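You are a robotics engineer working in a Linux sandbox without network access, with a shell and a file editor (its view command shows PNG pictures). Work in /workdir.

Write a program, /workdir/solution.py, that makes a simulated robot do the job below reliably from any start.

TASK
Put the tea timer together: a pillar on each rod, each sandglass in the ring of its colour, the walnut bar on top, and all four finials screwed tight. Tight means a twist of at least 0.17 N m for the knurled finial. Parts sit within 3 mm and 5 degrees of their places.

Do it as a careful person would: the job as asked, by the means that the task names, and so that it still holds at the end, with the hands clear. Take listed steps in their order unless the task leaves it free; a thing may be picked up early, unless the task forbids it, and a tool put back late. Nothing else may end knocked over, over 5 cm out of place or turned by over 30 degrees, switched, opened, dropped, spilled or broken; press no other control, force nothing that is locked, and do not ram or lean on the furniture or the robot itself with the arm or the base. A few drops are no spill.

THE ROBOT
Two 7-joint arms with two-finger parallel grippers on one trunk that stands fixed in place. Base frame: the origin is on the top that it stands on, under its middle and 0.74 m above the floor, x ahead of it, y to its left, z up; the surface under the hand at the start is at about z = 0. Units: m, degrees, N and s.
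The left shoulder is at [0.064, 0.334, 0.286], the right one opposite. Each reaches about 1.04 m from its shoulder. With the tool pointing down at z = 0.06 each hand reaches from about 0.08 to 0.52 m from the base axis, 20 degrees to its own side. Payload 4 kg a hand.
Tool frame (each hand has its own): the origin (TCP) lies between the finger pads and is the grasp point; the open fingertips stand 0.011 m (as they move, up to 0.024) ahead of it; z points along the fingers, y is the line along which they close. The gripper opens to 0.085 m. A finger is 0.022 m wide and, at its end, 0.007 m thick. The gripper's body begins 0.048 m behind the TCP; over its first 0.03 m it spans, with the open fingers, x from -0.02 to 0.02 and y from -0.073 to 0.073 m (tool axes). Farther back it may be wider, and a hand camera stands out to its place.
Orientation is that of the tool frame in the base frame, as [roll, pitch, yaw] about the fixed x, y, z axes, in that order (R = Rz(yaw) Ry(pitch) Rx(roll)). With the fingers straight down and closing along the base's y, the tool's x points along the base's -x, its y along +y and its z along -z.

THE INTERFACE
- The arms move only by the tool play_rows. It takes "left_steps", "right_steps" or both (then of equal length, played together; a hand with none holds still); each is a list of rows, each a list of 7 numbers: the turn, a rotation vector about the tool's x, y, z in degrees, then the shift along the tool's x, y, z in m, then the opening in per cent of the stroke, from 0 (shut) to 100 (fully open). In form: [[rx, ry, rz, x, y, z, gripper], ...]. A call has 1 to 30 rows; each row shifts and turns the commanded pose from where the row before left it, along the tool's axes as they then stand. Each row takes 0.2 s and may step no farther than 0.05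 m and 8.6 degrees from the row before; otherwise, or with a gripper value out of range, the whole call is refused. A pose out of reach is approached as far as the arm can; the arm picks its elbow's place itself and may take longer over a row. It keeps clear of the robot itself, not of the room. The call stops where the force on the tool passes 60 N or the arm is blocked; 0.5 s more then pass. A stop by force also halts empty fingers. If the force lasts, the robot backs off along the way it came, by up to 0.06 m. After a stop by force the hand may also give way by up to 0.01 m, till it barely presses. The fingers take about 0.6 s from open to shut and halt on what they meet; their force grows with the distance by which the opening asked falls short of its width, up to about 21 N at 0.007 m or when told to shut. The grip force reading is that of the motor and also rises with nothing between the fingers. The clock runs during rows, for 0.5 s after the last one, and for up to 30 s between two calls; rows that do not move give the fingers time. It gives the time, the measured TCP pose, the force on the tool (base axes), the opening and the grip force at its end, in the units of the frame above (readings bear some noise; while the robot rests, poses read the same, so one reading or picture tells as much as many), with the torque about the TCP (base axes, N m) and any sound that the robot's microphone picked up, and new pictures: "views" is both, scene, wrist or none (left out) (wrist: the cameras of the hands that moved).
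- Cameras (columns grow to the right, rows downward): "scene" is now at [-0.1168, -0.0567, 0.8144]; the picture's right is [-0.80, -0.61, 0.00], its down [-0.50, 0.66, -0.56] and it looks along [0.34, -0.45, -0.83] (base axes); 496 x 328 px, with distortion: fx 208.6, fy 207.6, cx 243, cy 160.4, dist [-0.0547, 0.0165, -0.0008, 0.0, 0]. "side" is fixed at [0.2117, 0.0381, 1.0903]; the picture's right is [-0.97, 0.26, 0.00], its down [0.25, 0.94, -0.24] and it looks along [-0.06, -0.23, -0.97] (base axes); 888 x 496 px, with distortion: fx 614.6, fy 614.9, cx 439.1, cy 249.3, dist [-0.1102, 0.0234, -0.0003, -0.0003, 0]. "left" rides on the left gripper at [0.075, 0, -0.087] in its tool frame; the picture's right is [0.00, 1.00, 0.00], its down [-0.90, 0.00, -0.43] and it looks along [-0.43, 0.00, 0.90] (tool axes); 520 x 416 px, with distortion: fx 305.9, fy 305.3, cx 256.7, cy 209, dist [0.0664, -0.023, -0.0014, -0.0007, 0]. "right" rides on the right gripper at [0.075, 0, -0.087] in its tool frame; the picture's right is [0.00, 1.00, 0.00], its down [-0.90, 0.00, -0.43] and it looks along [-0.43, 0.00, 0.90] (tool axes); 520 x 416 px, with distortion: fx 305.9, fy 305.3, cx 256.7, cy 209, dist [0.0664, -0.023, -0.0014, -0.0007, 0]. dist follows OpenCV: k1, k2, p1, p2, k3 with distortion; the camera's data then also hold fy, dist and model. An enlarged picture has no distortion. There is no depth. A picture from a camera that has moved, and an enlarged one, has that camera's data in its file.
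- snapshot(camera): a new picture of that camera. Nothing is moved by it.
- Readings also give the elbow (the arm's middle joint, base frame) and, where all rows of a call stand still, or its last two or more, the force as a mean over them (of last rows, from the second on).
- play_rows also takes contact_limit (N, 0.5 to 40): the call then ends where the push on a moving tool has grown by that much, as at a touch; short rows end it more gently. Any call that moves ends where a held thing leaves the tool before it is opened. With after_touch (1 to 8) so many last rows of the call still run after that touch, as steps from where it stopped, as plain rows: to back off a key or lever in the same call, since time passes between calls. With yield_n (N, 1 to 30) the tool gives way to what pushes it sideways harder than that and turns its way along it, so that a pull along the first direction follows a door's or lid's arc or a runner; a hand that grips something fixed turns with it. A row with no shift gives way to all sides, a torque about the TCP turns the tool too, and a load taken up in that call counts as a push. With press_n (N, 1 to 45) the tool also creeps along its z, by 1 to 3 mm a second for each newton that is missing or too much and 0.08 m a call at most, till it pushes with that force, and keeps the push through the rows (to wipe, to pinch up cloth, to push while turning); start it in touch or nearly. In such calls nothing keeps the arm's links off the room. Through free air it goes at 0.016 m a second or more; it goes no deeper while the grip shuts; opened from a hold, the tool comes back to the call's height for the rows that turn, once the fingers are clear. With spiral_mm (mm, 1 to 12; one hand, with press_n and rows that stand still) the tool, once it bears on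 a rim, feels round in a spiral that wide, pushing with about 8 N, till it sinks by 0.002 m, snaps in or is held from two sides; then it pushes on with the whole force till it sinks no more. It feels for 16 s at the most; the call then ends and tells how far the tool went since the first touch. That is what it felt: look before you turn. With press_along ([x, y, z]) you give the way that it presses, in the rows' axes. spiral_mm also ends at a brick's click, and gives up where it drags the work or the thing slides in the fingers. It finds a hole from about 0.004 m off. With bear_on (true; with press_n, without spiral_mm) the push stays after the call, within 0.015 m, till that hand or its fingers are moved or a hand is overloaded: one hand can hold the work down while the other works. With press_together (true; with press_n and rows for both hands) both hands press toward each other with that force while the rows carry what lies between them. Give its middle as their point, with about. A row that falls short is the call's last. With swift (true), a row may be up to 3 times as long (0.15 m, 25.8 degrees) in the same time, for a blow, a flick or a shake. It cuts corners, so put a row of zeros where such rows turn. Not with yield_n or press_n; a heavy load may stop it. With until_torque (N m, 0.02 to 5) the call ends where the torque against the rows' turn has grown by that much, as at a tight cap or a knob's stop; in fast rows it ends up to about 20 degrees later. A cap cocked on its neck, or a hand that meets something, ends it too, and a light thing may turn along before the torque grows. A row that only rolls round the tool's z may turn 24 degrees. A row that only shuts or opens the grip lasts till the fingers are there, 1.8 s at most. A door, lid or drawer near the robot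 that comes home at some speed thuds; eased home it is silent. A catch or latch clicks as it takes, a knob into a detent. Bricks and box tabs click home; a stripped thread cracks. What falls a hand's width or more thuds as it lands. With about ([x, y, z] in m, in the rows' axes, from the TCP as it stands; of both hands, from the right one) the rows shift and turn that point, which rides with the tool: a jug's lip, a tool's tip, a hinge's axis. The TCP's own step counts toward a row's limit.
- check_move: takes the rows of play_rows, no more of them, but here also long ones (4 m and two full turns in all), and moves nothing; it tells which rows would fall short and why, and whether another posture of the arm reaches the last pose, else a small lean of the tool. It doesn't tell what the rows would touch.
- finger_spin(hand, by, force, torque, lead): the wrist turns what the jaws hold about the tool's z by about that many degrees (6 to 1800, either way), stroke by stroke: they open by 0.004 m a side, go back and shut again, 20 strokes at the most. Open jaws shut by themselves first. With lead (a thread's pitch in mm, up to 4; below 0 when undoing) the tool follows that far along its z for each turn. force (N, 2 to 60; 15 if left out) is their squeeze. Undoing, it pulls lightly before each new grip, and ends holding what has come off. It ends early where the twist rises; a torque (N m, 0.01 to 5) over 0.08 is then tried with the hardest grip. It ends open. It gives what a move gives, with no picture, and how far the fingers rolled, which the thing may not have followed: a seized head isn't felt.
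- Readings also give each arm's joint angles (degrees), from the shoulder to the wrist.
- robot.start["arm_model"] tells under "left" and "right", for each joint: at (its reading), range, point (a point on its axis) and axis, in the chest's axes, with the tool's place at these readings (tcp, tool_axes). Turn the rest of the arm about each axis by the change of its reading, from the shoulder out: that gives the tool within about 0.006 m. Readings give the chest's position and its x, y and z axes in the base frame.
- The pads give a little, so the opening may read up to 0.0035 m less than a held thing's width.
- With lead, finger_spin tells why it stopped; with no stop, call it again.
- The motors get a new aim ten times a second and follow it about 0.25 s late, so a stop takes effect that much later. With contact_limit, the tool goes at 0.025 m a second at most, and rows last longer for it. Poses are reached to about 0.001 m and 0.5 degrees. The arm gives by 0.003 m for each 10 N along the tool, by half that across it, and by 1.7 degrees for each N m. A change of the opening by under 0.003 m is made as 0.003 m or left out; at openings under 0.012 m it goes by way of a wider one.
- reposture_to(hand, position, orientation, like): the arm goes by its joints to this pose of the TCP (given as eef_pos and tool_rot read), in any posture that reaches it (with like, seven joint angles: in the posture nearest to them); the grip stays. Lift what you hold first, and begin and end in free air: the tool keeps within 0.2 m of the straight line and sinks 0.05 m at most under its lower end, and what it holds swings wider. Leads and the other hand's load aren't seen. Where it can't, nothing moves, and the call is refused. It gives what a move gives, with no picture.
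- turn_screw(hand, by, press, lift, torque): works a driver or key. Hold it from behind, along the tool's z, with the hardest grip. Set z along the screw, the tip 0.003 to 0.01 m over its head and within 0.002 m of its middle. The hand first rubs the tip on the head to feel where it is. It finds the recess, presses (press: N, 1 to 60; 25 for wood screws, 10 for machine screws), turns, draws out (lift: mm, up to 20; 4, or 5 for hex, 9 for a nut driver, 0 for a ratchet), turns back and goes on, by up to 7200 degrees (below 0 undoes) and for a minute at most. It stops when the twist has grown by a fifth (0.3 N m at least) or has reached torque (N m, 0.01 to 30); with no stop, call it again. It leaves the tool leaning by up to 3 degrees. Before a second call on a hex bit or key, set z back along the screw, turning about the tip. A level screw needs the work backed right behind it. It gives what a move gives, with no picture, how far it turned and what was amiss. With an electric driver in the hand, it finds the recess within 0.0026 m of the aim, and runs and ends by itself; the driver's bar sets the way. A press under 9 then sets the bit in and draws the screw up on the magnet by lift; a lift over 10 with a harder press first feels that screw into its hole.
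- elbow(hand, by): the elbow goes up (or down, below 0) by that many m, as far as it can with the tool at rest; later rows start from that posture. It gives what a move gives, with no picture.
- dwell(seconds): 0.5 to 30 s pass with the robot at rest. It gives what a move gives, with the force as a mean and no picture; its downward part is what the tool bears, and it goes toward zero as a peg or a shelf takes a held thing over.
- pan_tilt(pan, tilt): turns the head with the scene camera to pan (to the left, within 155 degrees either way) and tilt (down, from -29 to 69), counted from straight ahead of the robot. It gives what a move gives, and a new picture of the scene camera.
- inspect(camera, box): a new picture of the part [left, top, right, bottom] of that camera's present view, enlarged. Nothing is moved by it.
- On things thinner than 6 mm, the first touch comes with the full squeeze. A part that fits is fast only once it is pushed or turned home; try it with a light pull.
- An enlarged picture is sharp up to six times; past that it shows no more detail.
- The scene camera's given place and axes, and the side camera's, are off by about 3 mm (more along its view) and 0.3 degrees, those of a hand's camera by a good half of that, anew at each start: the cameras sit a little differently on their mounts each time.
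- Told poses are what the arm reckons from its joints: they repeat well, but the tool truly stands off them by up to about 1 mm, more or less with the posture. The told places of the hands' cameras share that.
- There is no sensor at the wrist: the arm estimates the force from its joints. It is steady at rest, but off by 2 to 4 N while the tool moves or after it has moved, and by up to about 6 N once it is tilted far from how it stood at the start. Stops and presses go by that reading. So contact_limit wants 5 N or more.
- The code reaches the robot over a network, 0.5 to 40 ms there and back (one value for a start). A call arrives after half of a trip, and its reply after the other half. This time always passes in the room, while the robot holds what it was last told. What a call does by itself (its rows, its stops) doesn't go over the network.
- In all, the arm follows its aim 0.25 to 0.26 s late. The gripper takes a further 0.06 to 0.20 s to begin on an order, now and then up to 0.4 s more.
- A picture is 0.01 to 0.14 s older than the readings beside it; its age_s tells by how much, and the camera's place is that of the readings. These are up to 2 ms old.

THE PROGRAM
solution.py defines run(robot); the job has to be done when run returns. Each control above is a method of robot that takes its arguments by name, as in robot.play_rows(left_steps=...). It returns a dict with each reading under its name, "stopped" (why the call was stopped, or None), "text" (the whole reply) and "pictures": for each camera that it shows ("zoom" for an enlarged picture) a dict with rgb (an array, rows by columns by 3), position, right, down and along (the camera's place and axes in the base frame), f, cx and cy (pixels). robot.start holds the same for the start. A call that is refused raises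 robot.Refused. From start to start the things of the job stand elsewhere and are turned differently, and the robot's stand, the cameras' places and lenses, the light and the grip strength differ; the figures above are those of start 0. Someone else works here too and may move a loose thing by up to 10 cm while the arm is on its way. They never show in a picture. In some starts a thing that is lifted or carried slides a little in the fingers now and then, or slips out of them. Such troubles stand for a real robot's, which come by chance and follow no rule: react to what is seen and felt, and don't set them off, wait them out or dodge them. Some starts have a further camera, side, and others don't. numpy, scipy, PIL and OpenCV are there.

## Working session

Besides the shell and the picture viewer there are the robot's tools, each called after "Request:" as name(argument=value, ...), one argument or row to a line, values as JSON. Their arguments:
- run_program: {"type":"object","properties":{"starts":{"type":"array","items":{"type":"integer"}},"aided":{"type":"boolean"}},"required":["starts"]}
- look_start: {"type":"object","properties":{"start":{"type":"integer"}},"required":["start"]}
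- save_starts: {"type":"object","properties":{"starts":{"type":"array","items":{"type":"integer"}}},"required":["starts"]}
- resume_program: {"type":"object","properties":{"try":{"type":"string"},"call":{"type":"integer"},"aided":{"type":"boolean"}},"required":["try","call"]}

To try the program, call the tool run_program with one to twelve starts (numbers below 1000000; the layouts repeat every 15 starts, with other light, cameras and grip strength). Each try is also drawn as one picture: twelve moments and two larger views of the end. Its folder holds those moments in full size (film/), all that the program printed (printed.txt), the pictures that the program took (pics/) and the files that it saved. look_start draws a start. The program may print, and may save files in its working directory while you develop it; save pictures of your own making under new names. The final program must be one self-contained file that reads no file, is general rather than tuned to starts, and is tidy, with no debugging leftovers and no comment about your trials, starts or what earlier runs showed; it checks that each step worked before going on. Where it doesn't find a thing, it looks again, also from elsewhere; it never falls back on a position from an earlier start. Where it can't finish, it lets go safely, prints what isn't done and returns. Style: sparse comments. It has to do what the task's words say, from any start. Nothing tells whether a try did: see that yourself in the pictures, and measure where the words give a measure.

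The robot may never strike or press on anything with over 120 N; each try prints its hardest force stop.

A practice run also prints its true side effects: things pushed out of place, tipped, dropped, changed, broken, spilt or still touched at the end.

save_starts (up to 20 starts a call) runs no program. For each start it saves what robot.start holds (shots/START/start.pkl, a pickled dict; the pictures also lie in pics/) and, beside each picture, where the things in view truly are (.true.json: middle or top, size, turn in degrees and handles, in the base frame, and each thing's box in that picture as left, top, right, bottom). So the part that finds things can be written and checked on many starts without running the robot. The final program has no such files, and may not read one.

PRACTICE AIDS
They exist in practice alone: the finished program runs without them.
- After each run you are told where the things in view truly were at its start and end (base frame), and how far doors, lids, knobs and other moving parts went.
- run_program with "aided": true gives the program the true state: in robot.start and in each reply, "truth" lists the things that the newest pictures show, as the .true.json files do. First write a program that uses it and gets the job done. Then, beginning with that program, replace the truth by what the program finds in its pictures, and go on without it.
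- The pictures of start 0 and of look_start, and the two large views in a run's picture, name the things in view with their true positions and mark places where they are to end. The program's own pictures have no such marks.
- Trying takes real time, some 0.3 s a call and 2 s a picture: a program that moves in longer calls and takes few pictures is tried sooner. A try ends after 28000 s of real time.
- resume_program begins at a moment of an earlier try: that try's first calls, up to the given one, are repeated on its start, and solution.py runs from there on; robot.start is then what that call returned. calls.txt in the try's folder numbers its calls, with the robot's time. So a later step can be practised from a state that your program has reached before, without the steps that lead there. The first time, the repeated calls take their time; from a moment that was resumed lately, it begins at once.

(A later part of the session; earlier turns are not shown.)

Request:
run_program(
  starts=[120,121,122,123,124,126,128,129,131,132,133,134],
  aided=true,
)

```text
start 120: the program ran to its end; ended at 1128 s after 614 calls; force stops 0; side effects: none; picture: runs/031_start120/film.png
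truly, at the start (base frame, m): brass pillar middle [0.069, -0.222, 0.055], turned -41.0 degrees; brass pillar middle [0.108, -0.178, 0.055], turned -41.0 degrees; brass pillar middle [0.146, -0.135, 0.055], turned -41.0 degrees; brass pillar middle [0.184, -0.091, 0.055], turned -41.0 degrees; green sandglass middle [0.135, -0.03, 0.048], turned -67.0 degrees; yellow sandglass middle [-0.08, -0.229, 0.048], turned -60.0 degrees; red sandglass middle [0.03, -0.125, 0.048], turned -44.0 degrees; walnut top bar middle [0.482, -0.443, 0.021], turned -53.0 degrees; knurled finial middle [0.33, -0.534, 0.013], turned -64.0 degrees; knurled finial middle [0.437, -0.581, 0.013], turned -29.0 degrees; knurled finial middle [0.266, -0.465, 0.013], turned -46.0 degrees; knurled finial middle [0.306, -0.594, 0.013], turned -58.0 degrees; bar rest middle [0.482, -0.443, 0.007], turned -53.0 degrees; pillar holder middle [0.127, -0.157, 0.016], turned -41.0 degrees; marble timer base middle [0.251, -0.308, 0.067], turned -45.0 degrees
truly, at the end (base frame, m): brass pillar middle [0.117, -0.237, 0.008], turned 124.0 degrees; brass pillar middle [0.23, -0.286, 0.067], turned -139.0 degrees; brass pillar middle [0.315, -0.371, 0.067], turned -116.0 degrees; brass pillar middle [0.187, -0.244, 0.067], turned 33.0 degrees; green sandglass middle [0.209, -0.265, 0.065], turned -37.0 degrees; yellow sandglass middle [0.252, -0.308, 0.065], turned 22.0 degrees; red sandglass middle [0.294, -0.35, 0.065], turned -146.0 degrees; walnut top bar middle [0.251, -0.307, 0.116], turned -45.0 degrees; knurled finial middle [0.272, -0.329, 0.141], turned -56.0 degrees; knurled finial middle [0.314, -0.371, 0.141], turned -22.0 degrees; knurled finial middle [0.187, -0.244, 0.141], turned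 36.0 degrees; knurled finial middle [0.23, -0.286, 0.141], turned 2.0 degrees; marble timer base middle [0.251, -0.308, 0.067], turned -45.0 degrees; pillar holder middle [0.125, -0.155, 0.016], turned -42.0 degrees; copper pipe middle [-0.152, 0.025, 0.108], turned -45.0 degrees; pipe holder middle [-0.152, 0.025, 0.023], turned -45.0 degrees
DROPS p !325 b b
The tea timer is put together.
calls 614 cpu 351

start 121: the program ran to its end; ended at 2489 s after 1273 calls; force stops 0; side effects: timer bar was dropped, not set down; timer pillar was dropped, not set down; timer pillar was dropped, not set down; timer pillar was dropped, not set down; timer finial was dropped, not set down; picture: runs/031_start121/film.png
truly, at the start (base frame, m): brass pillar middle [0.087, 0.185, 0.055], turned -90.0 degrees; brass pillar middle [0.145, 0.185, 0.055], turned -90.0 degrees; brass pillar middle [0.203, 0.185, 0.055], turned -90.0 degrees; brass pillar middle [0.261, 0.185, 0.055], turned -90.0 degrees; green sandglass middle [0.141, 0.377, 0.048], turned -95.0 degrees; yellow sandglass middle [0.014, 0.196, 0.048], turned -106.0 degrees; red sandglass middle [0.219, 0.341, 0.048], turned -82.0 degrees; walnut top bar middle [0.313, -0.286, 0.021], turned -92.0 degrees; knurled finial middle [-0.023, -0.102, 0.013], turned -72.0 degrees; knurled finial middle [0.01, -0.25, 0.013], turned -108.0 degrees; knurled finial middle [0.169, -0.198, 0.013], turned -84.0 degrees; knurled finial middle [0.246, -0.142, 0.013], turned -127.0 degrees; teak slat middle [0.335, 0.655, 0.021], turned -90.0 degrees; teak slat middle [0.26, 0.655, 0.021], turned -90.0 degrees; slat rest middle [0.26, 0.655, 0.007], turned -90.0 degrees; dark drilled slat middle [0.185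, 0.655, 0.021], turned -90.0 degrees
truly, at the end (base frame, m): brass pillar middle [0.16, -0.025, 0.067], turned -75.0 degrees; brass pillar middle [0.161, -0.085, 0.067], turned -30.0 degrees; green sandglass middle [0.16, 0.064, 0.065], turned 84.0 degrees; yellow sandglass middle [0.161, 0.005, 0.065], turned 114.0 degrees; red sandglass middle [0.159, -0.055, 0.065], turned 53.0 degrees; walnut top bar middle [0.16, 0.004, 0.116], turned -90.0 degrees; knurled finial middle [0.16, 0.035, 0.141], turned -80.0 degrees; knurled finial middle [0.16, -0.025, 0.141], turned 165.0 degrees; knurled finial middle [0.16, 0.095, 0.141], turned 69.0 degrees; knurled finial middle [0.16, -0.085, 0.141], turned -135.0 degrees; marble timer base middle [0.16, 0.005, 0.067], turned -90.0 degrees; pillar holder middle [0.174, 0.186, 0.016], turned -90.0 degrees; copper pipe middle [0.11, 0.525, 0.108], turned -90.0 degrees; bar rest middle [0.312, -0.286, 0.007], turned -92.0 degrees; pipe holder middle [0.11, 0.525, 0.023], turned -90.0 degrees; teak slat middle [0.335, 0.655, 0.021], turned -90.0 degrees
DROPS p p p p g g b f f f
The tea timer is put together.
calls 1270 cpu 937

start 122: the program ran to its end; ended at 3861 s after 1832 calls; force stops 0; side effects: timer bar was dropped, not set down; timer pillar was dropped, not set down; picture: runs/031_start122/film.png
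truly, at the start (base frame, m): brass pillar middle [0.078, -0.186, 0.055], turned -42.0 degrees; brass pillar middle [0.117, -0.143, 0.055], turned -42.0 degrees; brass pillar middle [0.156, -0.1, 0.055], turned -42.0 degrees; brass pillar middle [0.194, -0.057, 0.055], turned -42.0 degrees; green sandglass middle [0.129, 0.037, 0.048], turned -17.0 degrees; yellow sandglass middle [-0.009, -0.278, 0.048], turned -16.0 degrees; red sandglass middle [0.067, -0.062, 0.048], turned -56.0 degrees; walnut top bar middle [0.48, -0.426, 0.021], turned -62.0 degrees; knurled finial middle [0.297, -0.477, 0.013], turned -77.0 degrees; knurled finial middle [0.458, -0.562, 0.013], turned -45.0 degrees; knurled finial middle [0.331, -0.539, 0.013], turned -20.0 degrees; knurled finial middle [0.262, -0.518, 0.013], turned -46.0 degrees; bar rest middle [0.48, -0.426, 0.007], turned -62.0 degrees; marble timer base middle [0.251, -0.308, 0.067], turned -45.0 degrees
truly, at the end (base frame, m): brass pillar middle [0.078, -0.186, 0.055], turned -42.0 degrees; brass pillar middle [0.229, -0.286, 0.067], turned -42.0 degrees; brass pillar middle [0.272, -0.328, 0.067], turned -172.0 degrees; brass pillar middle [0.188, -0.243, 0.067], turned -107.0 degrees; green sandglass middle [0.208, -0.265, 0.065], turned -10.0 degrees; yellow sandglass middle [0.25, -0.308, 0.065], turned 141.0 degrees; red sandglass middle [0.645, -0.059, 0.014], turned -149.0 degrees; walnut top bar middle [0.401, -0.246, 0.007], turned -56.0 degrees; knurled finial middle [0.297, -0.477, 0.013], turned -77.0 degrees; knurled finial middle [0.458, -0.562, 0.013], turned -45.0 degrees; knurled finial middle [0.331, -0.539, 0.013], turned -20.0 degrees; knurled finial middle [0.262, -0.518, 0.013], turned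 -46.0 degrees; copper pipe middle [-0.152, 0.025, 0.108], turned -45.0 degrees; pillar holder middle [0.136, -0.122, 0.016], turned -42.0 degrees; pipe holder middle [-0.152, 0.025, 0.023], turned -45.0 degrees
DROPS p p !845 b b g g
Not done: red sandglass, walnut bar, finial, finial, finial, finial
calls 1832 cpu 1306

start 123: the program ran to its end; ended at 2228 s after 1010 calls; force stops 0; side effects: timer pillar was dropped, not set down; timer pillar was dropped, not set down; timer bar was dropped, not set down; timer finial was dropped, not set down; timer finial was dropped, not set down; timer finial was dropped, not set down; picture: runs/031_start123/film.png
truly, at the start (base frame, m): brass pillar middle [0.064, -0.192, 0.055], turned -50.0 degrees; brass pillar middle [0.108, -0.155, 0.055], turned -50.0 degrees; brass pillar middle [0.153, -0.118, 0.055], turned -50.0 degrees; brass pillar middle [0.198, -0.081, 0.055], turned -50.0 degrees; green sandglass middle [0.172, 0.019, 0.048], turned -40.0 degrees; yellow sandglass middle [0.002, -0.155, 0.048], turned -61.0 degrees; red sandglass middle [0.066, -0.094, 0.048], turned -24.0 degrees; walnut top bar middle [0.514, -0.344, 0.021], turned -81.0 degrees; knurled finial middle [0.225, -0.52, 0.013], turned -56.0 degrees; knurled finial middle [0.316, -0.63, 0.013], turned -78.0 degrees; knurled finial middle [0.312, -0.465, 0.013], turned -44.0 degrees; knurled finial middle [0.396, -0.529, 0.013], turned -37.0 degrees; bar rest middle [0.514, -0.344, 0.007], turned -81.0 degrees; pillar holder middle [0.131, -0.136, 0.016], turned -50.0 degrees; marble timer base middle [0.251, -0.308, 0.067], turned -45.0 degrees
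truly, at the end (base frame, m): brass pillar middle [0.272, -0.33, 0.067], turned -42.0 degrees; brass pillar middle [0.034, -0.282, 0.008], turned -64.0 degrees; brass pillar middle [0.23, -0.288, 0.067], turned -49.0 degrees; brass pillar middle [0.186, -0.245, 0.067], turned 29.0 degrees; green sandglass middle [0.208, -0.267, 0.065], turned -3.0 degrees; yellow sandglass middle [0.251, -0.309, 0.065], turned 58.0 degrees; red sandglass middle [0.293, -0.351, 0.065], turned -143.0 degrees; walnut top bar middle [0.25, -0.309, 0.116], turned -44.0 degrees; knurled finial middle [0.186, -0.246, 0.141], turned 20.0 degrees; knurled finial middle [0.272, -0.33, 0.141], turned -48.0 degrees; knurled finial middle [0.229, -0.288, 0.141], turned -4.0 degrees; knurled finial middle [0.315, -0.372, 0.141], turned -109.0 degrees; marble timer base middle [0.251, -0.309, 0.067], turned -44.0 degrees; pillar holder middle [0.131, -0.136, 0.016], turned -50.0 degrees; copper pipe middle [-0.152, 0.025, 0.108], turned -45.0 degrees; pipe holder middle [-0.152, 0.025, 0.023], turned -45.0 degrees
DROPS p p p !647 b f f f
The tea timer is put together.
calls 1010 cpu 895

start 124: the program ran to its end; ended at 1830 s after 888 calls; force stops 0; side effects: timer finial was dropped, not set down; timer finial was dropped, not set down; timer pillar was dropped, not set down; timer pillar was dropped, not set down; picture: runs/031_start124/film.png
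truly, at the start (base frame, m): brass pillar middle [0.078, -0.148, 0.055], turned -46.0 degrees; brass pillar middle [0.119, -0.107, 0.055], turned -46.0 degrees; brass pillar middle [0.161, -0.067, 0.055], turned -46.0 degrees; brass pillar middle [0.202, -0.026, 0.055], turned -46.0 degrees; green sandglass middle [0.099, 0.002, 0.048], turned -61.0 degrees; yellow sandglass middle [-0.022, -0.198, 0.048], turned -59.0 degrees; red sandglass middle [0.05, -0.221, 0.048], turned -17.0 degrees; walnut top bar middle [0.468, -0.348, 0.021], turned -62.0 degrees; knurled finial middle [0.221, -0.54, 0.013], turned -38.0 degrees; knurled finial middle [0.47, -0.547, 0.013], turned -54.0 degrees; knurled finial middle [0.363, -0.465, 0.013], turned -34.0 degrees; knurled finial middle [0.322, -0.556, 0.013], turned -70.0 degrees; bar rest middle [0.468, -0.348, 0.007], turned -62.0 degrees; marble timer base middle [0.251, -0.308, 0.067], turned -45.0 degrees
truly, at the end (base frame, m): brass pillar middle [0.231, -0.286, 0.067], turned 14.0 degrees; brass pillar middle [0.189, -0.244, 0.067], turned 21.0 degrees; brass pillar middle [0.273, -0.329, 0.067], turned 111.0 degrees; brass pillar middle [0.315, -0.372, 0.067], turned -113.0 degrees; green sandglass middle [0.21, -0.265, 0.065], turned -94.0 degrees; yellow sandglass middle [0.252, -0.308, 0.065], turned 1.0 degrees; red sandglass middle [0.294, -0.35, 0.065], turned -155.0 degrees; walnut top bar middle [0.252, -0.308, 0.116], turned -45.0 degrees; knurled finial middle [0.188, -0.244, 0.141], turned 102.0 degrees; knurled finial middle [0.273, -0.329, 0.141], turned -61.0 degrees; knurled finial middle [0.315, -0.371, 0.141], turned 174.0 degrees; knurled finial middle [0.23, -0.287, 0.141], turned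 -17.0 degrees; marble timer base middle [0.251, -0.308, 0.067], turned -45.0 degrees; pillar holder middle [0.14, -0.087, 0.016], turned -46.0 degrees; bar rest middle [0.471, -0.349, 0.007], turned -62.0 degrees; copper pipe middle [-0.152, 0.025, 0.108], turned -45.0 degrees
DROPS p p p g f f f
The tea timer is put together.
calls 888 cpu 654

start 126: the program ran to its end; ended at 3554 s after 1379 calls; force stops 0; side effects: none; picture: runs/031_start126/film.png
truly, at the start (base frame, m): brass pillar middle [0.083, -0.186, 0.055], turned -41.0 degrees; brass pillar middle [0.121, -0.143, 0.055], turned -41.0 degrees; brass pillar middle [0.16, -0.099, 0.055], turned -41.0 degrees; brass pillar middle [0.198, -0.056, 0.055], turned -41.0 degrees; green sandglass middle [0.101, -0.027, 0.048], turned -38.0 degrees; yellow sandglass middle [-0.094, -0.178, 0.048], turned -79.0 degrees; red sandglass middle [0.033, -0.084, 0.048], turned -18.0 degrees; walnut top bar middle [0.525, -0.371, 0.021], turned -55.0 degrees; knurled finial middle [0.281, -0.563, 0.013], turned -80.0 degrees; knurled finial middle [0.245, -0.524, 0.013], turned -54.0 degrees; knurled finial middle [0.275, -0.467, 0.013], turned -76.0 degrees; knurled finial middle [0.406, -0.435, 0.013], turned -77.0 degrees; bar rest middle [0.525, -0.371, 0.007], turned -55.0 degrees; marble timer base middle [0.251, -0.308, 0.067], turned -45.0 degrees; pillar holder middle [0.141, -0.121, 0.016], turned -41.0 degrees
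truly, at the end (base frame, m): brass pillar middle [0.039, -0.272, 0.008], turned -53.0 degrees; brass pillar middle [0.229, -0.287, 0.067], turned -41.0 degrees; brass pillar middle [0.272, -0.329, 0.067], turned -109.0 degrees; brass pillar middle [0.314, -0.372, 0.067], turned -132.0 degrees; green sandglass middle [0.209, -0.265, 0.065], turned -53.0 degrees; yellow sandglass middle [0.557, 0.035, 0.014], turned -112.0 degrees; red sandglass middle [0.294, -0.35, 0.065], turned -67.0 degrees; walnut top bar middle [0.526, -0.372, 0.021], turned -56.0 degrees; knurled finial middle [0.281, -0.563, 0.013], turned -80.0 degrees; knurled finial middle [0.245, -0.524, 0.013], turned -54.0 degrees; knurled finial middle [0.275, -0.467, 0.013], turned -76.0 degrees; knurled finial middle [0.406, -0.435, 0.013], turned -77.0 degrees; pillar holder middle [0.14, -0.121, 0.016], turned -42.0 degrees; marble timer base middle [0.251, -0.308, 0.067], turned -45.0 degrees; copper pipe middle [-0.152, 0.025, 0.108], turned -45.0 degrees; pipe holder middle [-0.152, 0.025, 0.023], turned -45.0 degrees
DROPS p !377 g g
Not done: yellow sandglass, walnut bar, finial, finial, finial, finial
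calls 1379 cpu 1106

start 128: the program ran to its end; ended at 2131 s after 1055 calls; force stops 0; side effects: timer finial was dropped, not set down; timer finial was dropped, not set down; timer finial was dropped, not set down; timer pillar was dropped, not set down; timer pillar was dropped, not set down; picture: runs/031_start128/film.png
truly, at the start (base frame, m): brass pillar middle [0.078, 0.195, 0.055], turned -91.0 degrees; brass pillar middle [0.136, 0.193, 0.055], turned -91.0 degrees; brass pillar middle [0.194, 0.192, 0.055], turned -91.0 degrees; brass pillar middle [0.252, 0.19, 0.055], turned -91.0 degrees; green sandglass middle [0.335, 0.291, 0.048], turned -72.0 degrees; yellow sandglass middle [-0.009, 0.286, 0.048], turned -104.0 degrees; red sandglass middle [0.175, 0.334, 0.048], turned -107.0 degrees; walnut top bar middle [0.236, -0.26, 0.021], turned -88.0 degrees; knurled finial middle [-0.027, -0.114, 0.013], turned -96.0 degrees; knurled finial middle [0.007, -0.196, 0.013], turned -117.0 degrees; knurled finial middle [0.084, -0.163, 0.013], turned -54.0 degrees; knurled finial middle [0.132, -0.167, 0.013], turned -81.0 degrees; teak slat middle [0.335, 0.655, 0.021], turned -90.0 degrees; teak slat middle [0.26, 0.655, 0.021], turned -90.0 degrees; slat rest middle [0.26, 0.655, 0.007], turned -90.0 degrees; marble timer base middle [0.16, 0.005, 0.067], turned -90.0 degrees
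truly, at the end (base frame, m): green sandglass middle [0.161, 0.065, 0.065], turned 74.0 degrees; yellow sandglass middle [0.16, 0.006, 0.065], turned -30.0 degrees; red sandglass middle [0.117, -0.059, 0.03], turned -176.0 degrees; walnut top bar middle [0.161, 0.005, 0.116], turned -90.0 degrees; knurled finial middle [0.16, -0.085, 0.141], turned 167.0 degrees; knurled finial middle [0.16, 0.035, 0.141], turned -79.0 degrees; knurled finial middle [0.16, -0.025, 0.141], turned 21.0 degrees; knurled finial middle [0.161, 0.095, 0.141], turned 143.0 degrees; marble timer base middle [0.16, 0.005, 0.067], turned -90.0 degrees; bar rest middle [0.238, -0.28, 0.007], turned -89.0 degrees; teak slat middle [0.335, 0.655, 0.021], turned -90.0 degrees; pillar holder middle [0.165, 0.193, 0.016], turned -92.0 degrees; teak slat middle [0.26, 0.655, 0.021], turned -90.0 degrees; copper pipe middle [0.11, 0.525, 0.108], turned -90.0 degrees; slat rest middle [0.26, 0.655, 0.007], turned -90.0 degrees; dark drilled slat middle [0.185, 0.655, 0.021], turned -90.0 degrees
DROPS p p p p p g b !640 f f f f
The tea timer is put together.
calls 1055 cpu 749

start 129: the program ran to its end; ended at 2204 s after 1154 calls; force stops 0; side effects: timer finial was dropped, not set down; timer pillar was dropped, not set down; timer pillar was dropped, not set down; timer finial was dropped, not set down; timer pillar was dropped, not set down; timer bar was dropped, not set down; picture: runs/031_start129/film.png
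truly, at the start (base frame, m): brass pillar middle [0.06, 0.16, 0.055], turned -94.0 degrees; brass pillar middle [0.118, 0.155, 0.055], turned -94.0 degrees; brass pillar middle [0.176, 0.151, 0.055], turned -94.0 degrees; brass pillar middle [0.234, 0.146, 0.055], turned -94.0 degrees; green sandglass middle [0.308, 0.173, 0.048], turned -63.0 degrees; yellow sandglass middle [0.035, 0.248, 0.048], turned -118.0 degrees; red sandglass middle [0.194, 0.269, 0.048], turned -64.0 degrees; walnut top bar middle [0.292, -0.303, 0.021], turned -88.0 degrees; knurled finial middle [0.065, -0.189, 0.013], turned -88.0 degrees; knurled finial middle [0.02, -0.259, 0.013], turned -101.0 degrees; knurled finial middle [0.124, -0.265, 0.013], turned -54.0 degrees; knurled finial middle [0.068, -0.254, 0.013], turned -76.0 degrees; teak slat middle [0.335, 0.555, 0.021], turned -90.0 degrees; bar rest middle [0.292, -0.303, 0.007], turned -88.0 degrees; teak slat middle [0.26, 0.555, 0.021], turned -90.0 degrees; slat rest middle [0.26, 0.555, 0.007], turned -90.0 degrees
truly, at the end (base frame, m): brass pillar middle [0.16, -0.125, 0.067], turned -100.0 degrees; brass pillar middle [0.16, -0.185, 0.067], turned 104.0 degrees; brass pillar middle [0.16, -0.065, 0.067], turned -87.0 degrees; brass pillar middle [0.159, -0.004, 0.067], turned -73.0 degrees; green sandglass middle [0.161, -0.035, 0.065], turned -115.0 degrees; yellow sandglass middle [0.159, -0.095, 0.065], turned 10.0 degrees; red sandglass middle [0.16, -0.155, 0.065], turned 18.0 degrees; walnut top bar middle [0.161, -0.095, 0.116], turned -90.0 degrees; knurled finial middle [0.16, -0.065, 0.141], turned 70.0 degrees; knurled finial middle [0.16, -0.185, 0.141], turned -2.0 degrees; knurled finial middle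 [0.16, -0.125, 0.141], turned 56.0 degrees; knurled finial middle [0.16, -0.005, 0.141], turned -45.0 degrees; marble timer base middle [0.16, -0.095, 0.067], turned -90.0 degrees; bar rest middle [0.294, -0.303, 0.007], turned -88.0 degrees; pillar holder middle [0.147, 0.153, 0.016], turned -94.0 degrees
DROPS p p p g b b b b f f f f
The tea timer is put together.
calls 1154 cpu 708

start 131: the program ran to its end; ended at 3726 s after 1429 calls; force stops 0; side effects: none; picture: runs/031_start131/film.png
truly, at the start (base frame, m): brass pillar middle [0.079, 0.191, 0.055], turned -89.0 degrees; brass pillar middle [0.137, 0.192, 0.055], turned -89.0 degrees; brass pillar middle [0.195, 0.193, 0.055], turned -89.0 degrees; brass pillar middle [0.253, 0.194, 0.055], turned -89.0 degrees; green sandglass middle [0.314, 0.26, 0.048], turned -91.0 degrees; yellow sandglass middle [0.187, 0.328, 0.048], turned -73.0 degrees; red sandglass middle [0.242, 0.283, 0.048], turned -91.0 degrees; walnut top bar middle [0.276, -0.225, 0.021], turned -104.0 degrees; knurled finial middle [0.02, -0.116, 0.013], turned -61.0 degrees; knurled finial middle [0.048, -0.186, 0.013], turned -63.0 degrees; knurled finial middle [0.152, -0.165, 0.013], turned -114.0 degrees; knurled finial middle [0.17, -0.313, 0.013], turned -76.0 degrees; teak slat middle [0.335, 0.655, 0.021], turned -90.0 degrees; teak slat middle [0.26, 0.655, 0.021], turned -90.0 degrees; slat rest middle [0.26, 0.655, 0.007], turned -90.0 degrees; dark drilled slat middle [0.185, 0.655, 0.021], turned -90.0 degrees
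truly, at the end (base frame, m): brass pillar middle [0.161, -0.027, 0.067], turned 82.0 degrees; brass pillar middle [0.163, 0.094, 0.067], turned -131.0 degrees; brass pillar middle [0.16, -0.086, 0.067], turned -10.0 degrees; brass pillar middle [0.162, 0.033, 0.067], turned -62.0 degrees; green sandglass middle [0.162, 0.064, 0.065], turned -84.0 degrees; yellow sandglass middle [0.162, 0.005, 0.065], turned -25.0 degrees; red sandglass middle [0.161, -0.057, 0.065], turned 37.0 degrees; walnut top bar middle [0.161, 0.004, 0.116], turned -91.0 degrees; knurled finial middle [0.02, -0.116, 0.013], turned -61.0 degrees; knurled finial middle [0.048, -0.186, 0.013], turned -63.0 degrees; knurled finial middle [0.152, -0.165, 0.013], turned -114.0 degrees; knurled finial middle [0.17, -0.313, 0.013], turned -76.0 degrees; marble timer base middle [0.162, 0.004, 0.067], turned -91.0 degrees; bar rest middle [0.276, -0.225, 0.007], turned -104.0 degrees; copper pipe middle [0.11, 0.525, 0.108], turned -90.0 degrees; teak slat middle [0.335, 0.655, 0.021], turned -90.0 degrees
DROPS p p g g b !1162
Not done: yellow sandglass, red sandglass, walnut bar, finial, finial, finial, finial
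calls 1429 cpu 1558

start 132: the program ran to its end; ended at 2197 s after 1128 calls; force stops 0; side effects: timer pillar was dropped, not set down; timer finial was dropped, not set down; timer finial was dropped, not set down; timer pillar was dropped, not set down; timer finial was dropped, not set down; picture: runs/031_start132/film.png
truly, at the start (base frame, m): brass pillar middle [0.109, -0.194, 0.055], turned -49.0 degrees; brass pillar middle [0.153, -0.156, 0.055], turned -49.0 degrees; brass pillar middle [0.197, -0.118, 0.055], turned -49.0 degrees; brass pillar middle [0.24, -0.08, 0.055], turned -49.0 degrees; green sandglass middle [0.126, 0.041, 0.048], turned -60.0 degrees; yellow sandglass middle [-0.036, -0.193, 0.048], turned -42.0 degrees; red sandglass middle [0.075, -0.103, 0.048], turned -74.0 degrees; walnut top bar middle [0.512, -0.474, 0.021], turned -27.0 degrees; knurled finial middle [0.306, -0.524, 0.013], turned -7.0 degrees; knurled finial middle [0.362, -0.54, 0.013], turned -57.0 degrees; knurled finial middle [0.33, -0.454, 0.013], turned -11.0 degrees; knurled finial middle [0.246, -0.533, 0.013], turned -33.0 degrees; bar rest middle [0.512, -0.474, 0.007], turned -27.0 degrees; marble timer base middle [0.251, -0.308, 0.067], turned -45.0 degrees; pillar holder middle [0.175, -0.137, 0.016], turned -49.0 degrees
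truly, at the end (base frame, m): brass pillar middle [0.186, -0.244, 0.067], turned -137.0 degrees; brass pillar middle [0.23, -0.287, 0.067], turned -41.0 degrees; brass pillar middle [0.273, -0.328, 0.067], turned -118.0 degrees; brass pillar middle [0.315, -0.371, 0.067], turned -124.0 degrees; green sandglass middle [0.208, -0.265, 0.065], turned -37.0 degrees; yellow sandglass middle [0.252, -0.308, 0.065], turned 174.0 degrees; red sandglass middle [0.294, -0.35, 0.065], turned -142.0 degrees; walnut top bar middle [0.252, -0.308, 0.116], turned -45.0 degrees; knurled finial middle [0.272, -0.329, 0.141], turned -22.0 degrees; knurled finial middle [0.23, -0.287, 0.141], turned 92.0 degrees; knurled finial middle [0.187, -0.245, 0.141], turned 133.0 degrees; knurled finial middle [0.315, -0.371, 0.141], turned 145.0 degrees; marble timer base middle [0.251, -0.308, 0.067], turned -45.0 degrees; bar rest middle [0.516, -0.473, 0.007], turned -27.0 degrees; copper pipe middle [-0.152, 0.025, 0.108], turned -45.0 degrees; pillar holder middle [0.174, -0.137, 0.016], turned -49.0 degrees
DROPS p p p g g g f f f f
The tea timer is put together.
calls 1128 cpu 760

start 133: the program ran to its end; ended at 3164 s after 1514 calls; force stops 0; side effects: timer pillar was dropped, not set down; timer pillar was dropped, not set down; timer finial was dropped, not set down; timer finial was dropped, not set down; timer bar was dropped, not set down; timer pillar was dropped, not set down; picture: runs/031_start133/film.png
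truly, at the start (base frame, m): brass pillar middle [0.049, 0.179, 0.055], turned -93.0 degrees; brass pillar middle [0.107, 0.176, 0.055], turned -93.0 degrees; brass pillar middle [0.165, 0.173, 0.055], turned -93.0 degrees; brass pillar middle [0.223, 0.171, 0.055], turned -93.0 degrees; green sandglass middle [0.221, 0.288, 0.048], turned -86.0 degrees; yellow sandglass middle [0.147, 0.255, 0.048], turned -53.0 degrees; red sandglass middle [0.209, 0.353, 0.048], turned -77.0 degrees; walnut top bar middle [0.192, -0.272, 0.021], turned -87.0 degrees; knurled finial middle [-0.013, -0.166, 0.013], turned -71.0 degrees; knurled finial middle [0.067, -0.24, 0.013], turned -113.0 degrees; knurled finial middle [-0.014, -0.101, 0.013], turned -97.0 degrees; knurled finial middle [0.115, -0.259, 0.013], turned -96.0 degrees; teak slat middle [0.335, 0.655, 0.021], turned -90.0 degrees; teak slat middle [0.26, 0.655, 0.021], turned -90.0 degrees; slat rest middle [0.26, 0.655, 0.007], turned -90.0 degrees; dark drilled slat middle [0.185, 0.655, 0.021], turned -90.0 degrees
truly, at the end (base frame, m): brass pillar middle [0.16, -0.024, 0.067], turned 169.0 degrees; brass pillar middle [0.16, 0.036, 0.067], turned -71.0 degrees; brass pillar middle [0.16, 0.095, 0.067], turned 37.0 degrees; brass pillar middle [0.159, -0.085, 0.067], turned 46.0 degrees; green sandglass middle [0.159, 0.066, 0.065], turned 163.0 degrees; yellow sandglass middle [0.159, 0.005, 0.065], turned 103.0 degrees; red sandglass middle [0.159, -0.055, 0.065], turned -117.0 degrees; walnut top bar middle [0.159, 0.006, 0.119], turned -90.0 degrees; knurled finial middle [0.099, -0.009, 0.011], turned -53.0 degrees; knurled finial middle [0.159, -0.085, 0.141], turned 112.0 degrees; knurled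 finial middle [0.159, 0.035, 0.141], turned -97.0 degrees; knurled finial middle [0.159, 0.095, 0.141], turned 111.0 degrees; marble timer base middle [0.159, 0.005, 0.067], turned -90.0 degrees; pillar holder middle [0.136, 0.175, 0.016], turned -93.0 degrees; bar rest middle [0.191, -0.272, 0.007], turned -87.0 degrees
DROPS p p p p g g g b b b b f f !1514
The tea timer is put together.
calls 1514 cpu 944

start 134: the program ran to its end; ended at 1791 s after 980 calls; force stops 0; side effects: timer finial was dropped, not set down; timer pillar was dropped, not set down; timer finial was dropped, not set down; timer bar was dropped, not set down; timer finial was dropped, not set down; picture: runs/031_start134/film.png
truly, at the start (base frame, m): brass pillar middle [0.126, -0.175, 0.055], turned -44.0 degrees; brass pillar middle [0.166, -0.134, 0.055], turned -44.0 degrees; brass pillar middle [0.207, -0.092, 0.055], turned -44.0 degrees; brass pillar middle [0.247, -0.05, 0.055], turned -44.0 degrees; green sandglass middle [0.111, 0.031, 0.048], turned -67.0 degrees; yellow sandglass middle [0.022, -0.197, 0.048], turned -39.0 degrees; red sandglass middle [0.128, -0.035, 0.048], turned -79.0 degrees; walnut top bar middle [0.491, -0.453, 0.021], turned -17.0 degrees; knurled finial middle [0.261, -0.516, 0.013], turned -72.0 degrees; knurled finial middle [0.313, -0.614, 0.013], turned -50.0 degrees; knurled finial middle [0.332, -0.499, 0.013], turned -67.0 degrees; knurled finial middle [0.4, -0.579, 0.013], turned -65.0 degrees; bar rest middle [0.491, -0.453, 0.007], turned -17.0 degrees; marble timer base middle [0.251, -0.308, 0.067], turned -45.0 degrees
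truly, at the end (base frame, m): brass pillar middle [0.279, -0.325, 0.067], turned -52.0 degrees; brass pillar middle [0.322, -0.366, 0.067], turned -112.0 degrees; brass pillar middle [0.234, -0.283, 0.067], turned -89.0 degrees; brass pillar middle [0.192, -0.243, 0.067], turned -34.0 degrees; green sandglass middle [0.169, -0.292, 0.03], turned -98.0 degrees; yellow sandglass middle [0.257, -0.304, 0.065], turned -9.0 degrees; red sandglass middle [0.3, -0.345, 0.065], turned -26.0 degrees; walnut top bar middle [0.257, -0.304, 0.116], turned -44.0 degrees; knurled finial middle [0.191, -0.242, 0.141], turned -56.0 degrees; knurled finial middle [0.235, -0.283, 0.141], turned 7.0 degrees; knurled finial middle [0.278, -0.325, 0.141], turned -120.0 degrees; knurled finial middle [0.322, -0.366, 0.141], turned -42.0 degrees; marble timer base middle [0.257, -0.304, 0.067], turned -44.0 degrees; pillar holder middle [0.186, -0.113, 0.016], turned -44.0 degrees; copper pipe middle [-0.152, 0.025, 0.108], turned -45.0 degrees; bar rest middle [0.491, -0.452, 0.007], turned -17.0 degrees
DROPS p p g g b !684 f f f
The tea timer is put together.
calls 980 cpu 637
```

```bash
cd /workdir && ls && wc -l src/*.py && ls runs | tail -30
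```

```text
__pycache__
aided.py
an_probe.py
b.sh
dbg.py
devlib.py
dump.py
dv.py
ed.py
ev.py
exp.py
exp2.py
fake.py
fs.py
ins.py
kin0.py
lg.py
lib.py
ls_shots.py
m.py
meas0.py
mont.py
ov.py
pics
runs
shots
solution.py
solution_030.py
src
src_019
src_025
src_030
start0
stats0.py
stats1.py
t1.py
t10.py
t11.py
t12.py
t13.py
t14.py
t15.py
t16.py
t17.py
t18.py
t19.py
t2.py
t20.py
t21.py
t21b.py
t21c.py
t22.py
t23.py
t24.py
t25.py
t26.py
t27.py
t28.py
t29.py
t3.py
t30.py
t31.py
t32.py
t33.py
t34.py
t35.py
t36.py
t37.py
t38.py
t39.py
t4.py
t40.py
t41.py
t42.py
t43.py
t44.py
t45.py
t46.py
t47.py
t48.py
t49.py
t5.py
t6.py
t7.py
t8.py
t9.py
tail.py
tplan.py
tri.py
x2.py
x3.py
x4.py
x5.py
x_settle.py
xmodel.py
zoom.pkl
   145 src/a_base.py
   151 src/b_arm.py
   344 src/c_plan.py
   232 src/d_drive.py
   422 src/e_sight.py
   419 src/f_eyes.py
   432 src/g_job.py
  2145 total
028_start69
028_start70
028_start73
029_start30
029_start35
029_start68
030_start100
030_start101
030_start102
030_start103
030_start104
030_start105
030_start106
030_start107
030_start108
030_start109
030_start110
030_start111
031_start120
031_start121
031_start122
031_start123
031_start124
031_start126
031_start128
031_start129
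031_start131
031_start132
031_start133
031_start134
```

```bash
cd /workdir && cat src/a_base.py src/b_arm.py
```

```text
"""Assembles the tea timer: pillars, sandglasses, top bar and finials, by sight and touch."""
from contextlib import suppress
from dataclasses import dataclass, replace
from functools import cache
from itertools import combinations, islice

import cv2
import numpy as np
from scipy import ndimage
from scipy.optimize import linear_sum_assignment
from scipy.spatial import KDTree
from scipy.spatial.transform import Rotation

UP = np.array([0.0, 0.0, 1.0])

# The parts' measures in m. A part's frame lies in the middle of its foot, with z along its axis.
SLAB = (0.230, 0.080, 0.024)
RODS = (-0.090, -0.030, 0.030, 0.090)
ROD_TIP = 0.134
RINGS = {"green": -0.060, "yellow": 0.0, "red": 0.060}
RING_RADIUS, RING_BORE, SEAT_DEPTH = 0.0204, 0.0153, 0.006
HOLDER = (0.240, 0.060, 0.032)
SOCKETS, SOCKET_FLOOR = (-0.087, -0.029, 0.029, 0.087), 0.012
BAR, BAR_HOLE, BAR_REST = (0.222, 0.044, 0.013), 0.00375, 0.014
WIDTH = {"pillar": 0.016, "glass": 0.028, "bar": BAR[1], "finial": 0.0252}
HEIGHT = {"pillar": 0.086, "glass": 0.095, "bar": BAR[2], "finial": 0.026}
CAP, BEVEL, BULB, DRUM, BORE = 0.015, 0.0014, 0.0122, 0.013, 0.0036
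KNOB = [(0.0053, 0.0157), (0.0075, 0.0206), (0.003, 0.026)]
TILTS = {kind: np.radians(tilts) for kind, tilts in
         {"pillar": [0, 90], "glass": [0, 90], "finial": [0, 90, 122], "bar": [0]}.items()}
BAR_SEAT = SLAB[2] + HEIGHT["pillar"]
FINIAL_SEAT = BAR_SEAT + BAR[2]
THREAD_START, PITCH = 0.1285, 0.001

STROKE, FINGER = 0.085, 0.007
TORQUES = (0.22, 0.18, 0.12)
CARRY_LEVEL, SEATED, UPRIGHT = 0.158, 0.0022, 0.97


class Trouble(Exception):
    """A step did not work out; the suspect is a part that may not be as it was taken to be."""

    def __init__(self, text, suspect=None):
        super().__init__(text)
        self.suspect = suspect


def unit(v):
    return v / np.maximum(np.linalg.norm(v, axis=-1, keepdims=True), 1e-12)


def wrap(angle, period=2 * np.pi):
    return (angle + period / 2) % period - period / 2


def ramp(value, low, high):
    return np.clip((value - low) / (high - low), 0, 1)


def turn(axis, angle):
    """Rotation matrices about x, y or z (0, 1, 2) for any array of angles."""
    angle = np.asarray(angle, float)
    i, j = (axis + 1) % 3, (axis + 2) % 3
    rot = np.zeros(angle.shape + (3, 3))
    rot[..., axis, axis] = 1
    rot[..., i, i] = rot[..., j, j] = np.cos(angle)
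    rot[..., j, i] = np.sin(angle)
    rot[..., i, j] = -np.sin(angle)
    return rot


def spokes(count):
    """Level directions all around, and the directions across them."""
    angles = np.linspace(0, 2 * np.pi, count, endpoint=False)
    return turn(2, angles)[:, :, 0], turn(2, angles)[:, :, 1]


def frame(origin=(0, 0, 0), rot=np.eye(3)):
    origin = np.asarray(origin, float)
    pose = np.zeros(np.broadcast_shapes(origin.shape[:-1], rot.shape[:-2]) + (4, 4))
    pose[..., :3, :3], pose[..., :3, 3], pose[..., 3, 3] = rot, origin, 1
    return pose


def inverse(pose):
    rot = np.swapaxes(pose[..., :3, :3], -1, -2)
    return frame(-(rot @ pose[..., :3, 3:])[..., 0], rot)


def apply(pose, points):
    return np.asarray(points, float) @ np.swapaxes(pose[..., :3, :3], -1, -2) + (
        pose[..., None, :3, 3] if np.ndim(points) > 1 else pose[..., :3, 3])


def shifted(pose, by):
    return frame(pose[..., :3, 3] + by, pose[..., :3, :3])


def nudge(step):
    """The pose change for a shift and a rotation vector."""
    return frame(step[:3], Rotation.from_rotvec(step[3:6]).as_matrix())


def strayed(pose, other, by):
    return np.linalg.norm(pose[:3, 3] - other[:3, 3]) > by or np.abs(pose - other)[:3, :3].max() > 15 * by


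def heading(pose):
    return np.arctan2(pose[1, 0], pose[0, 0])


def tool_axes(yaw, lean=0.0):
    """Fingers down, the camera's side toward yaw, and the wrist leaning that way by lean."""
    return turn(2, yaw) @ turn(1, lean) @ turn(0, np.pi)


def fingertips(gap):
    """How far the fingertips stand ahead of the TCP."""
    return -0.0327 + 0.0571 * np.sqrt(1 - (gap / 0.1142 - 0.085) ** 2)


@dataclass(eq=False)
class Thing:
    kind: str
    pose: np.ndarray
    colour: str = ""
    score: float = 0.0
    seen: float = 0.0
    support: "Thing | None" = None

    @property
    def at(self):
        return self.pose[:3, 3]

    @property
    def middle(self):
        return self.at + self.pose[:3, 2] * HEIGHT.get(self.kind, 0) / 2

    @property
    def upright(self):
        return self.pose[2, 2] > UPRIGHT

    @property
    def name(self):
        return {"glass": self.colour + " sandglass", "bar": "walnut bar"}.get(self.kind, self.kind)


# ---------------------------------------------------------------- bodies and kinematics

def box(pose, size, foot=0.0):
    return inverse(pose @ frame((0, 0, foot + size[2] / 2))), np.array(size) / 2


def cylinder(pose, radius, height, foot=0.0):
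    return inverse(pose @ frame((0, 0, foot + height / 2))), np.array([radius, height / 2])


def solids_of(thing):
    pose = thing.pose
    if thing.kind == "base":
        return [box(pose, SLAB)] + [cylinder(pose @ frame((x, 0, 0)), 0.003, ROD_TIP) for x in RODS]
    if thing.kind == "holder":
        return [box(pose, HOLDER)]
    if thing.kind == "rest":
        return [box(pose @ frame((x, 0, 0)), (0.016, 0.08, BAR_REST)) for x in (-0.077, 0.077)] + [
            box(pose, (0.17, 0.016, BAR_REST))]
    if thing.kind == "bar":
        return [box(pose, BAR)]
    radius, height = WIDTH[thing.kind] / 2, HEIGHT[thing.kind]
    if thing.kind == "glass":
        return [cylinder(pose, radius, CAP, foot) for foot in (0, height - CAP)] + [cylinder(pose, BULB, height)]
    if thing.kind == "finial":
        return [cylinder(pose, radius, DRUM), cylinder(pose, 0.0074, height - 0.002)]
    return [cylinder(pose, radius, height)]


def solid_distance(solid, points):
    into, half = solid
    local = points @ into[:3, :3].T + into[:3, 3]
    if len(half) == 2:
        local = np.stack([np.hypot(local[..., 0], local[..., 1]), local[..., 2]], -1)
    out = np.abs(local) - half
    return np.linalg.norm(np.maximum(out, 0), axis=-1) + np.minimum(out.max(-1), 0)


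def balls_along(start, end, radius, count):
    points = np.linspace(start, end, count, axis=-2)
    return np.concatenate([points, np.full(points.shape[:-1] + (1,), radius)], -1)


def moved_balls(pose, balls):
    points = apply(pose, balls[:, :3])
    return np.concatenate([points, np.broadcast_to(balls[:, 3:], points.shape[:-1] + (1,))], -1)


def ball_distance(balls, others):
    """The least gap between each set of balls and one other set."""
    a, b = balls[..., :3], others[:, :3]
    square = (a * a).sum(-1)[..., None] - 2 * a @ b.T + (b * b).sum(-1)
    return (np.sqrt(np.maximum(square, 0)) - others[:, 3] - balls[..., 3:]).min((-1, -2))


@cache
def hand_balls(gap):
    """The gripper, its camera and the wrist as balls (x, y, z, radius) in the tool frame."""
    tip, balls = fingertips(gap), []
    for side in (-1, 1):
        balls += [(x, side * (gap / 2 + 0.004), tip - z, 0.0045)
                  for x in (-0.007, 0.007) for z in (0.004, 0.012, 0.021)]
        balls += [(0, side * (gap / 2 + 0.012), tip - z, 0.013) for z in (0.034, 0.050)]
        balls += [(0, side * (0.042 + gap * 0.13), -0.066, 0.021), (0, side * 0.02, -0.068, 0.020),
                  (0, side * 0.025, -0.105, 0.038)]
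    balls += [(0.078, 0, -0.097, 0.027), (0.05, 0, -0.125, 0.02), (0.045, 0, -0.172, 0.04),
              (0, 0, -0.15, 0.044), (0, 0, -0.205, 0.042), (0, 0, -0.26, 0.042)]
    return np.array(balls)


@cache
def load_balls(kind):
    radius, height = WIDTH[kind] / 2, HEIGHT[kind]
    if kind == "bar":
        return np.concatenate([balls_along((-0.104, y, 0.0065), (0.104, y, 0.0065), 0.008, 13)
                               for y in (-0.015, 0.015)])
    return balls_along((0, 0, radius), (0, 0, height - radius), radius, 1 if kind == "finial" else 6)


def balls_of(thing):
    return moved_balls(thing.pose, load_balls(thing.kind))


TRUNK_SOLIDS = [cylinder(frame(), 0.052, 0.05), box(frame((-0.022, 0, 0)), (0.184, 0.058, 0.07), 0.035)]
MAST = np.concatenate([balls_along((0, 0, 0.10), (-0.15, 0, 0.73), 0.024, 24),
                       [(-0.16, 0, 0.82, 0.11)]])


class Arm:
    """Kinematics with the elbow upright over the line from the shoulder to the wrist."""

    def __init__(self, name, start):
        self.name = name
        model = start["arm_model"][name]
        points, axes = np.array(model["point"]), unit(np.array(model["axis"]))
        zero, stretched, directions = frame(), [], []
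        for point, axis, angle in zip(points, axes, np.radians(model["at"])):
            stretched.append(apply(zero, point))
            directions.append(zero[:3, :3] @ axis)
            rot = Rotation.from_rotvec(-angle * axis).as_matrix()
            zero = zero @ frame(point - rot @ point, rot)
        heights = [stretched[i][2] for i in (1, 3, 5)] + [apply(zero, model["tcp"])[2]]
        self.upper, self.fore, self.hand = np.diff(heights)
        self.shoulder = np.array(start["chest position"]) + [*stretched[0][:2], heights[0]]
        self.signs = np.sign([d[1 if i % 2 else 2] for i, d in enumerate(directions)])
        self.limits = np.sort(np.radians(model["range"]) * self.signs[:, None], axis=1)
        self.column = balls_along(self.shoulder * [1, 1, 0], self.shoulder, 0.051, 13)
        self.raised = balls_along(self.shoulder, self.shoulder + self.upper * UP, 0.054, 8)

    def joints(self, reading):
        return np.radians(reading[self.name + "_joint angles"]) * self.signs

    def solve(self, poses):
        """Joint angles for tool poses, and how far they stay from their limits."""
        wrist = poses[..., :3, 3] - self.hand * poses[..., :3, 2] - self.shoulder
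        out = np.hypot(wrist[..., 0], wrist[..., 1])
        bend = (out ** 2 + wrist[..., 2] ** 2 - self.upper ** 2 - self.fore ** 2) / (2 * self.upper * self.fore)
        q = np.zeros(poses.shape[:-2] + (7,))
        q[..., 0] = np.arctan2(wrist[..., 1], wrist[..., 0])
        q[..., 3] = np.arccos(np.clip(bend, -1, 1))
        q[..., 1] = np.arctan2(out, wrist[..., 2]) - np.arctan2(
            self.fore * np.sin(q[..., 3]), self.upper + self.fore * np.cos(q[..., 3]))
        rest = turn(1, -q[..., 1] - q[..., 3]) @ turn(2, -q[..., 0]) @ poses[..., :3, :3] @ turn(2, np.pi)
        q[..., 4] = wrap(np.arctan2(rest[..., 1, 2], rest[..., 0, 2]), np.pi)
        rest = turn(2, -q[..., 4]) @ rest
        q[..., 5] = np.arctan2(rest[..., 0, 2], rest[..., 2, 2])
        q[..., 6] = np.arctan2(rest[..., 1, 0], rest[..., 1, 1])
        return q, self.slack(q)

    def slack(self, q):
        room = np.minimum(q - self.limits[:, 0], self.limits[:, 1] - q)
        room[..., 6] -= np.radians(15)
        return np.minimum(room.min(-1), (q[..., 3] - np.radians(16)) / 2)

    def forward(self, q):
        """The elbow's and wrist's places and the tool's pose."""
        rot = turn(2, q[..., 0]) @ turn(1, q[..., 1])
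        elbow = self.shoulder + self.upper * rot[..., 2]
        rot = rot @ turn(2, q[..., 2]) @ turn(1, q[..., 3])
        wrist = elbow + self.fore * rot[..., 2]
        rot = rot @ turn(2, q[..., 4]) @ turn(1, q[..., 5]) @ turn(2, q[..., 6] + np.pi)
        return elbow, wrist, frame(wrist + self.hand * rot[..., 2], rot)

    def body(self, q, hand):
        """Balls of the upper arm, the forearm and the hand."""
        elbow, wrist, tool = self.forward(q)
        shoulder = np.broadcast_to(self.shoulder, elbow.shape)
        return (balls_along(shoulder, elbow, 0.054, 10), balls_along(elbow, wrist, 0.05, 8),
                moved_balls(tool, hand))
```

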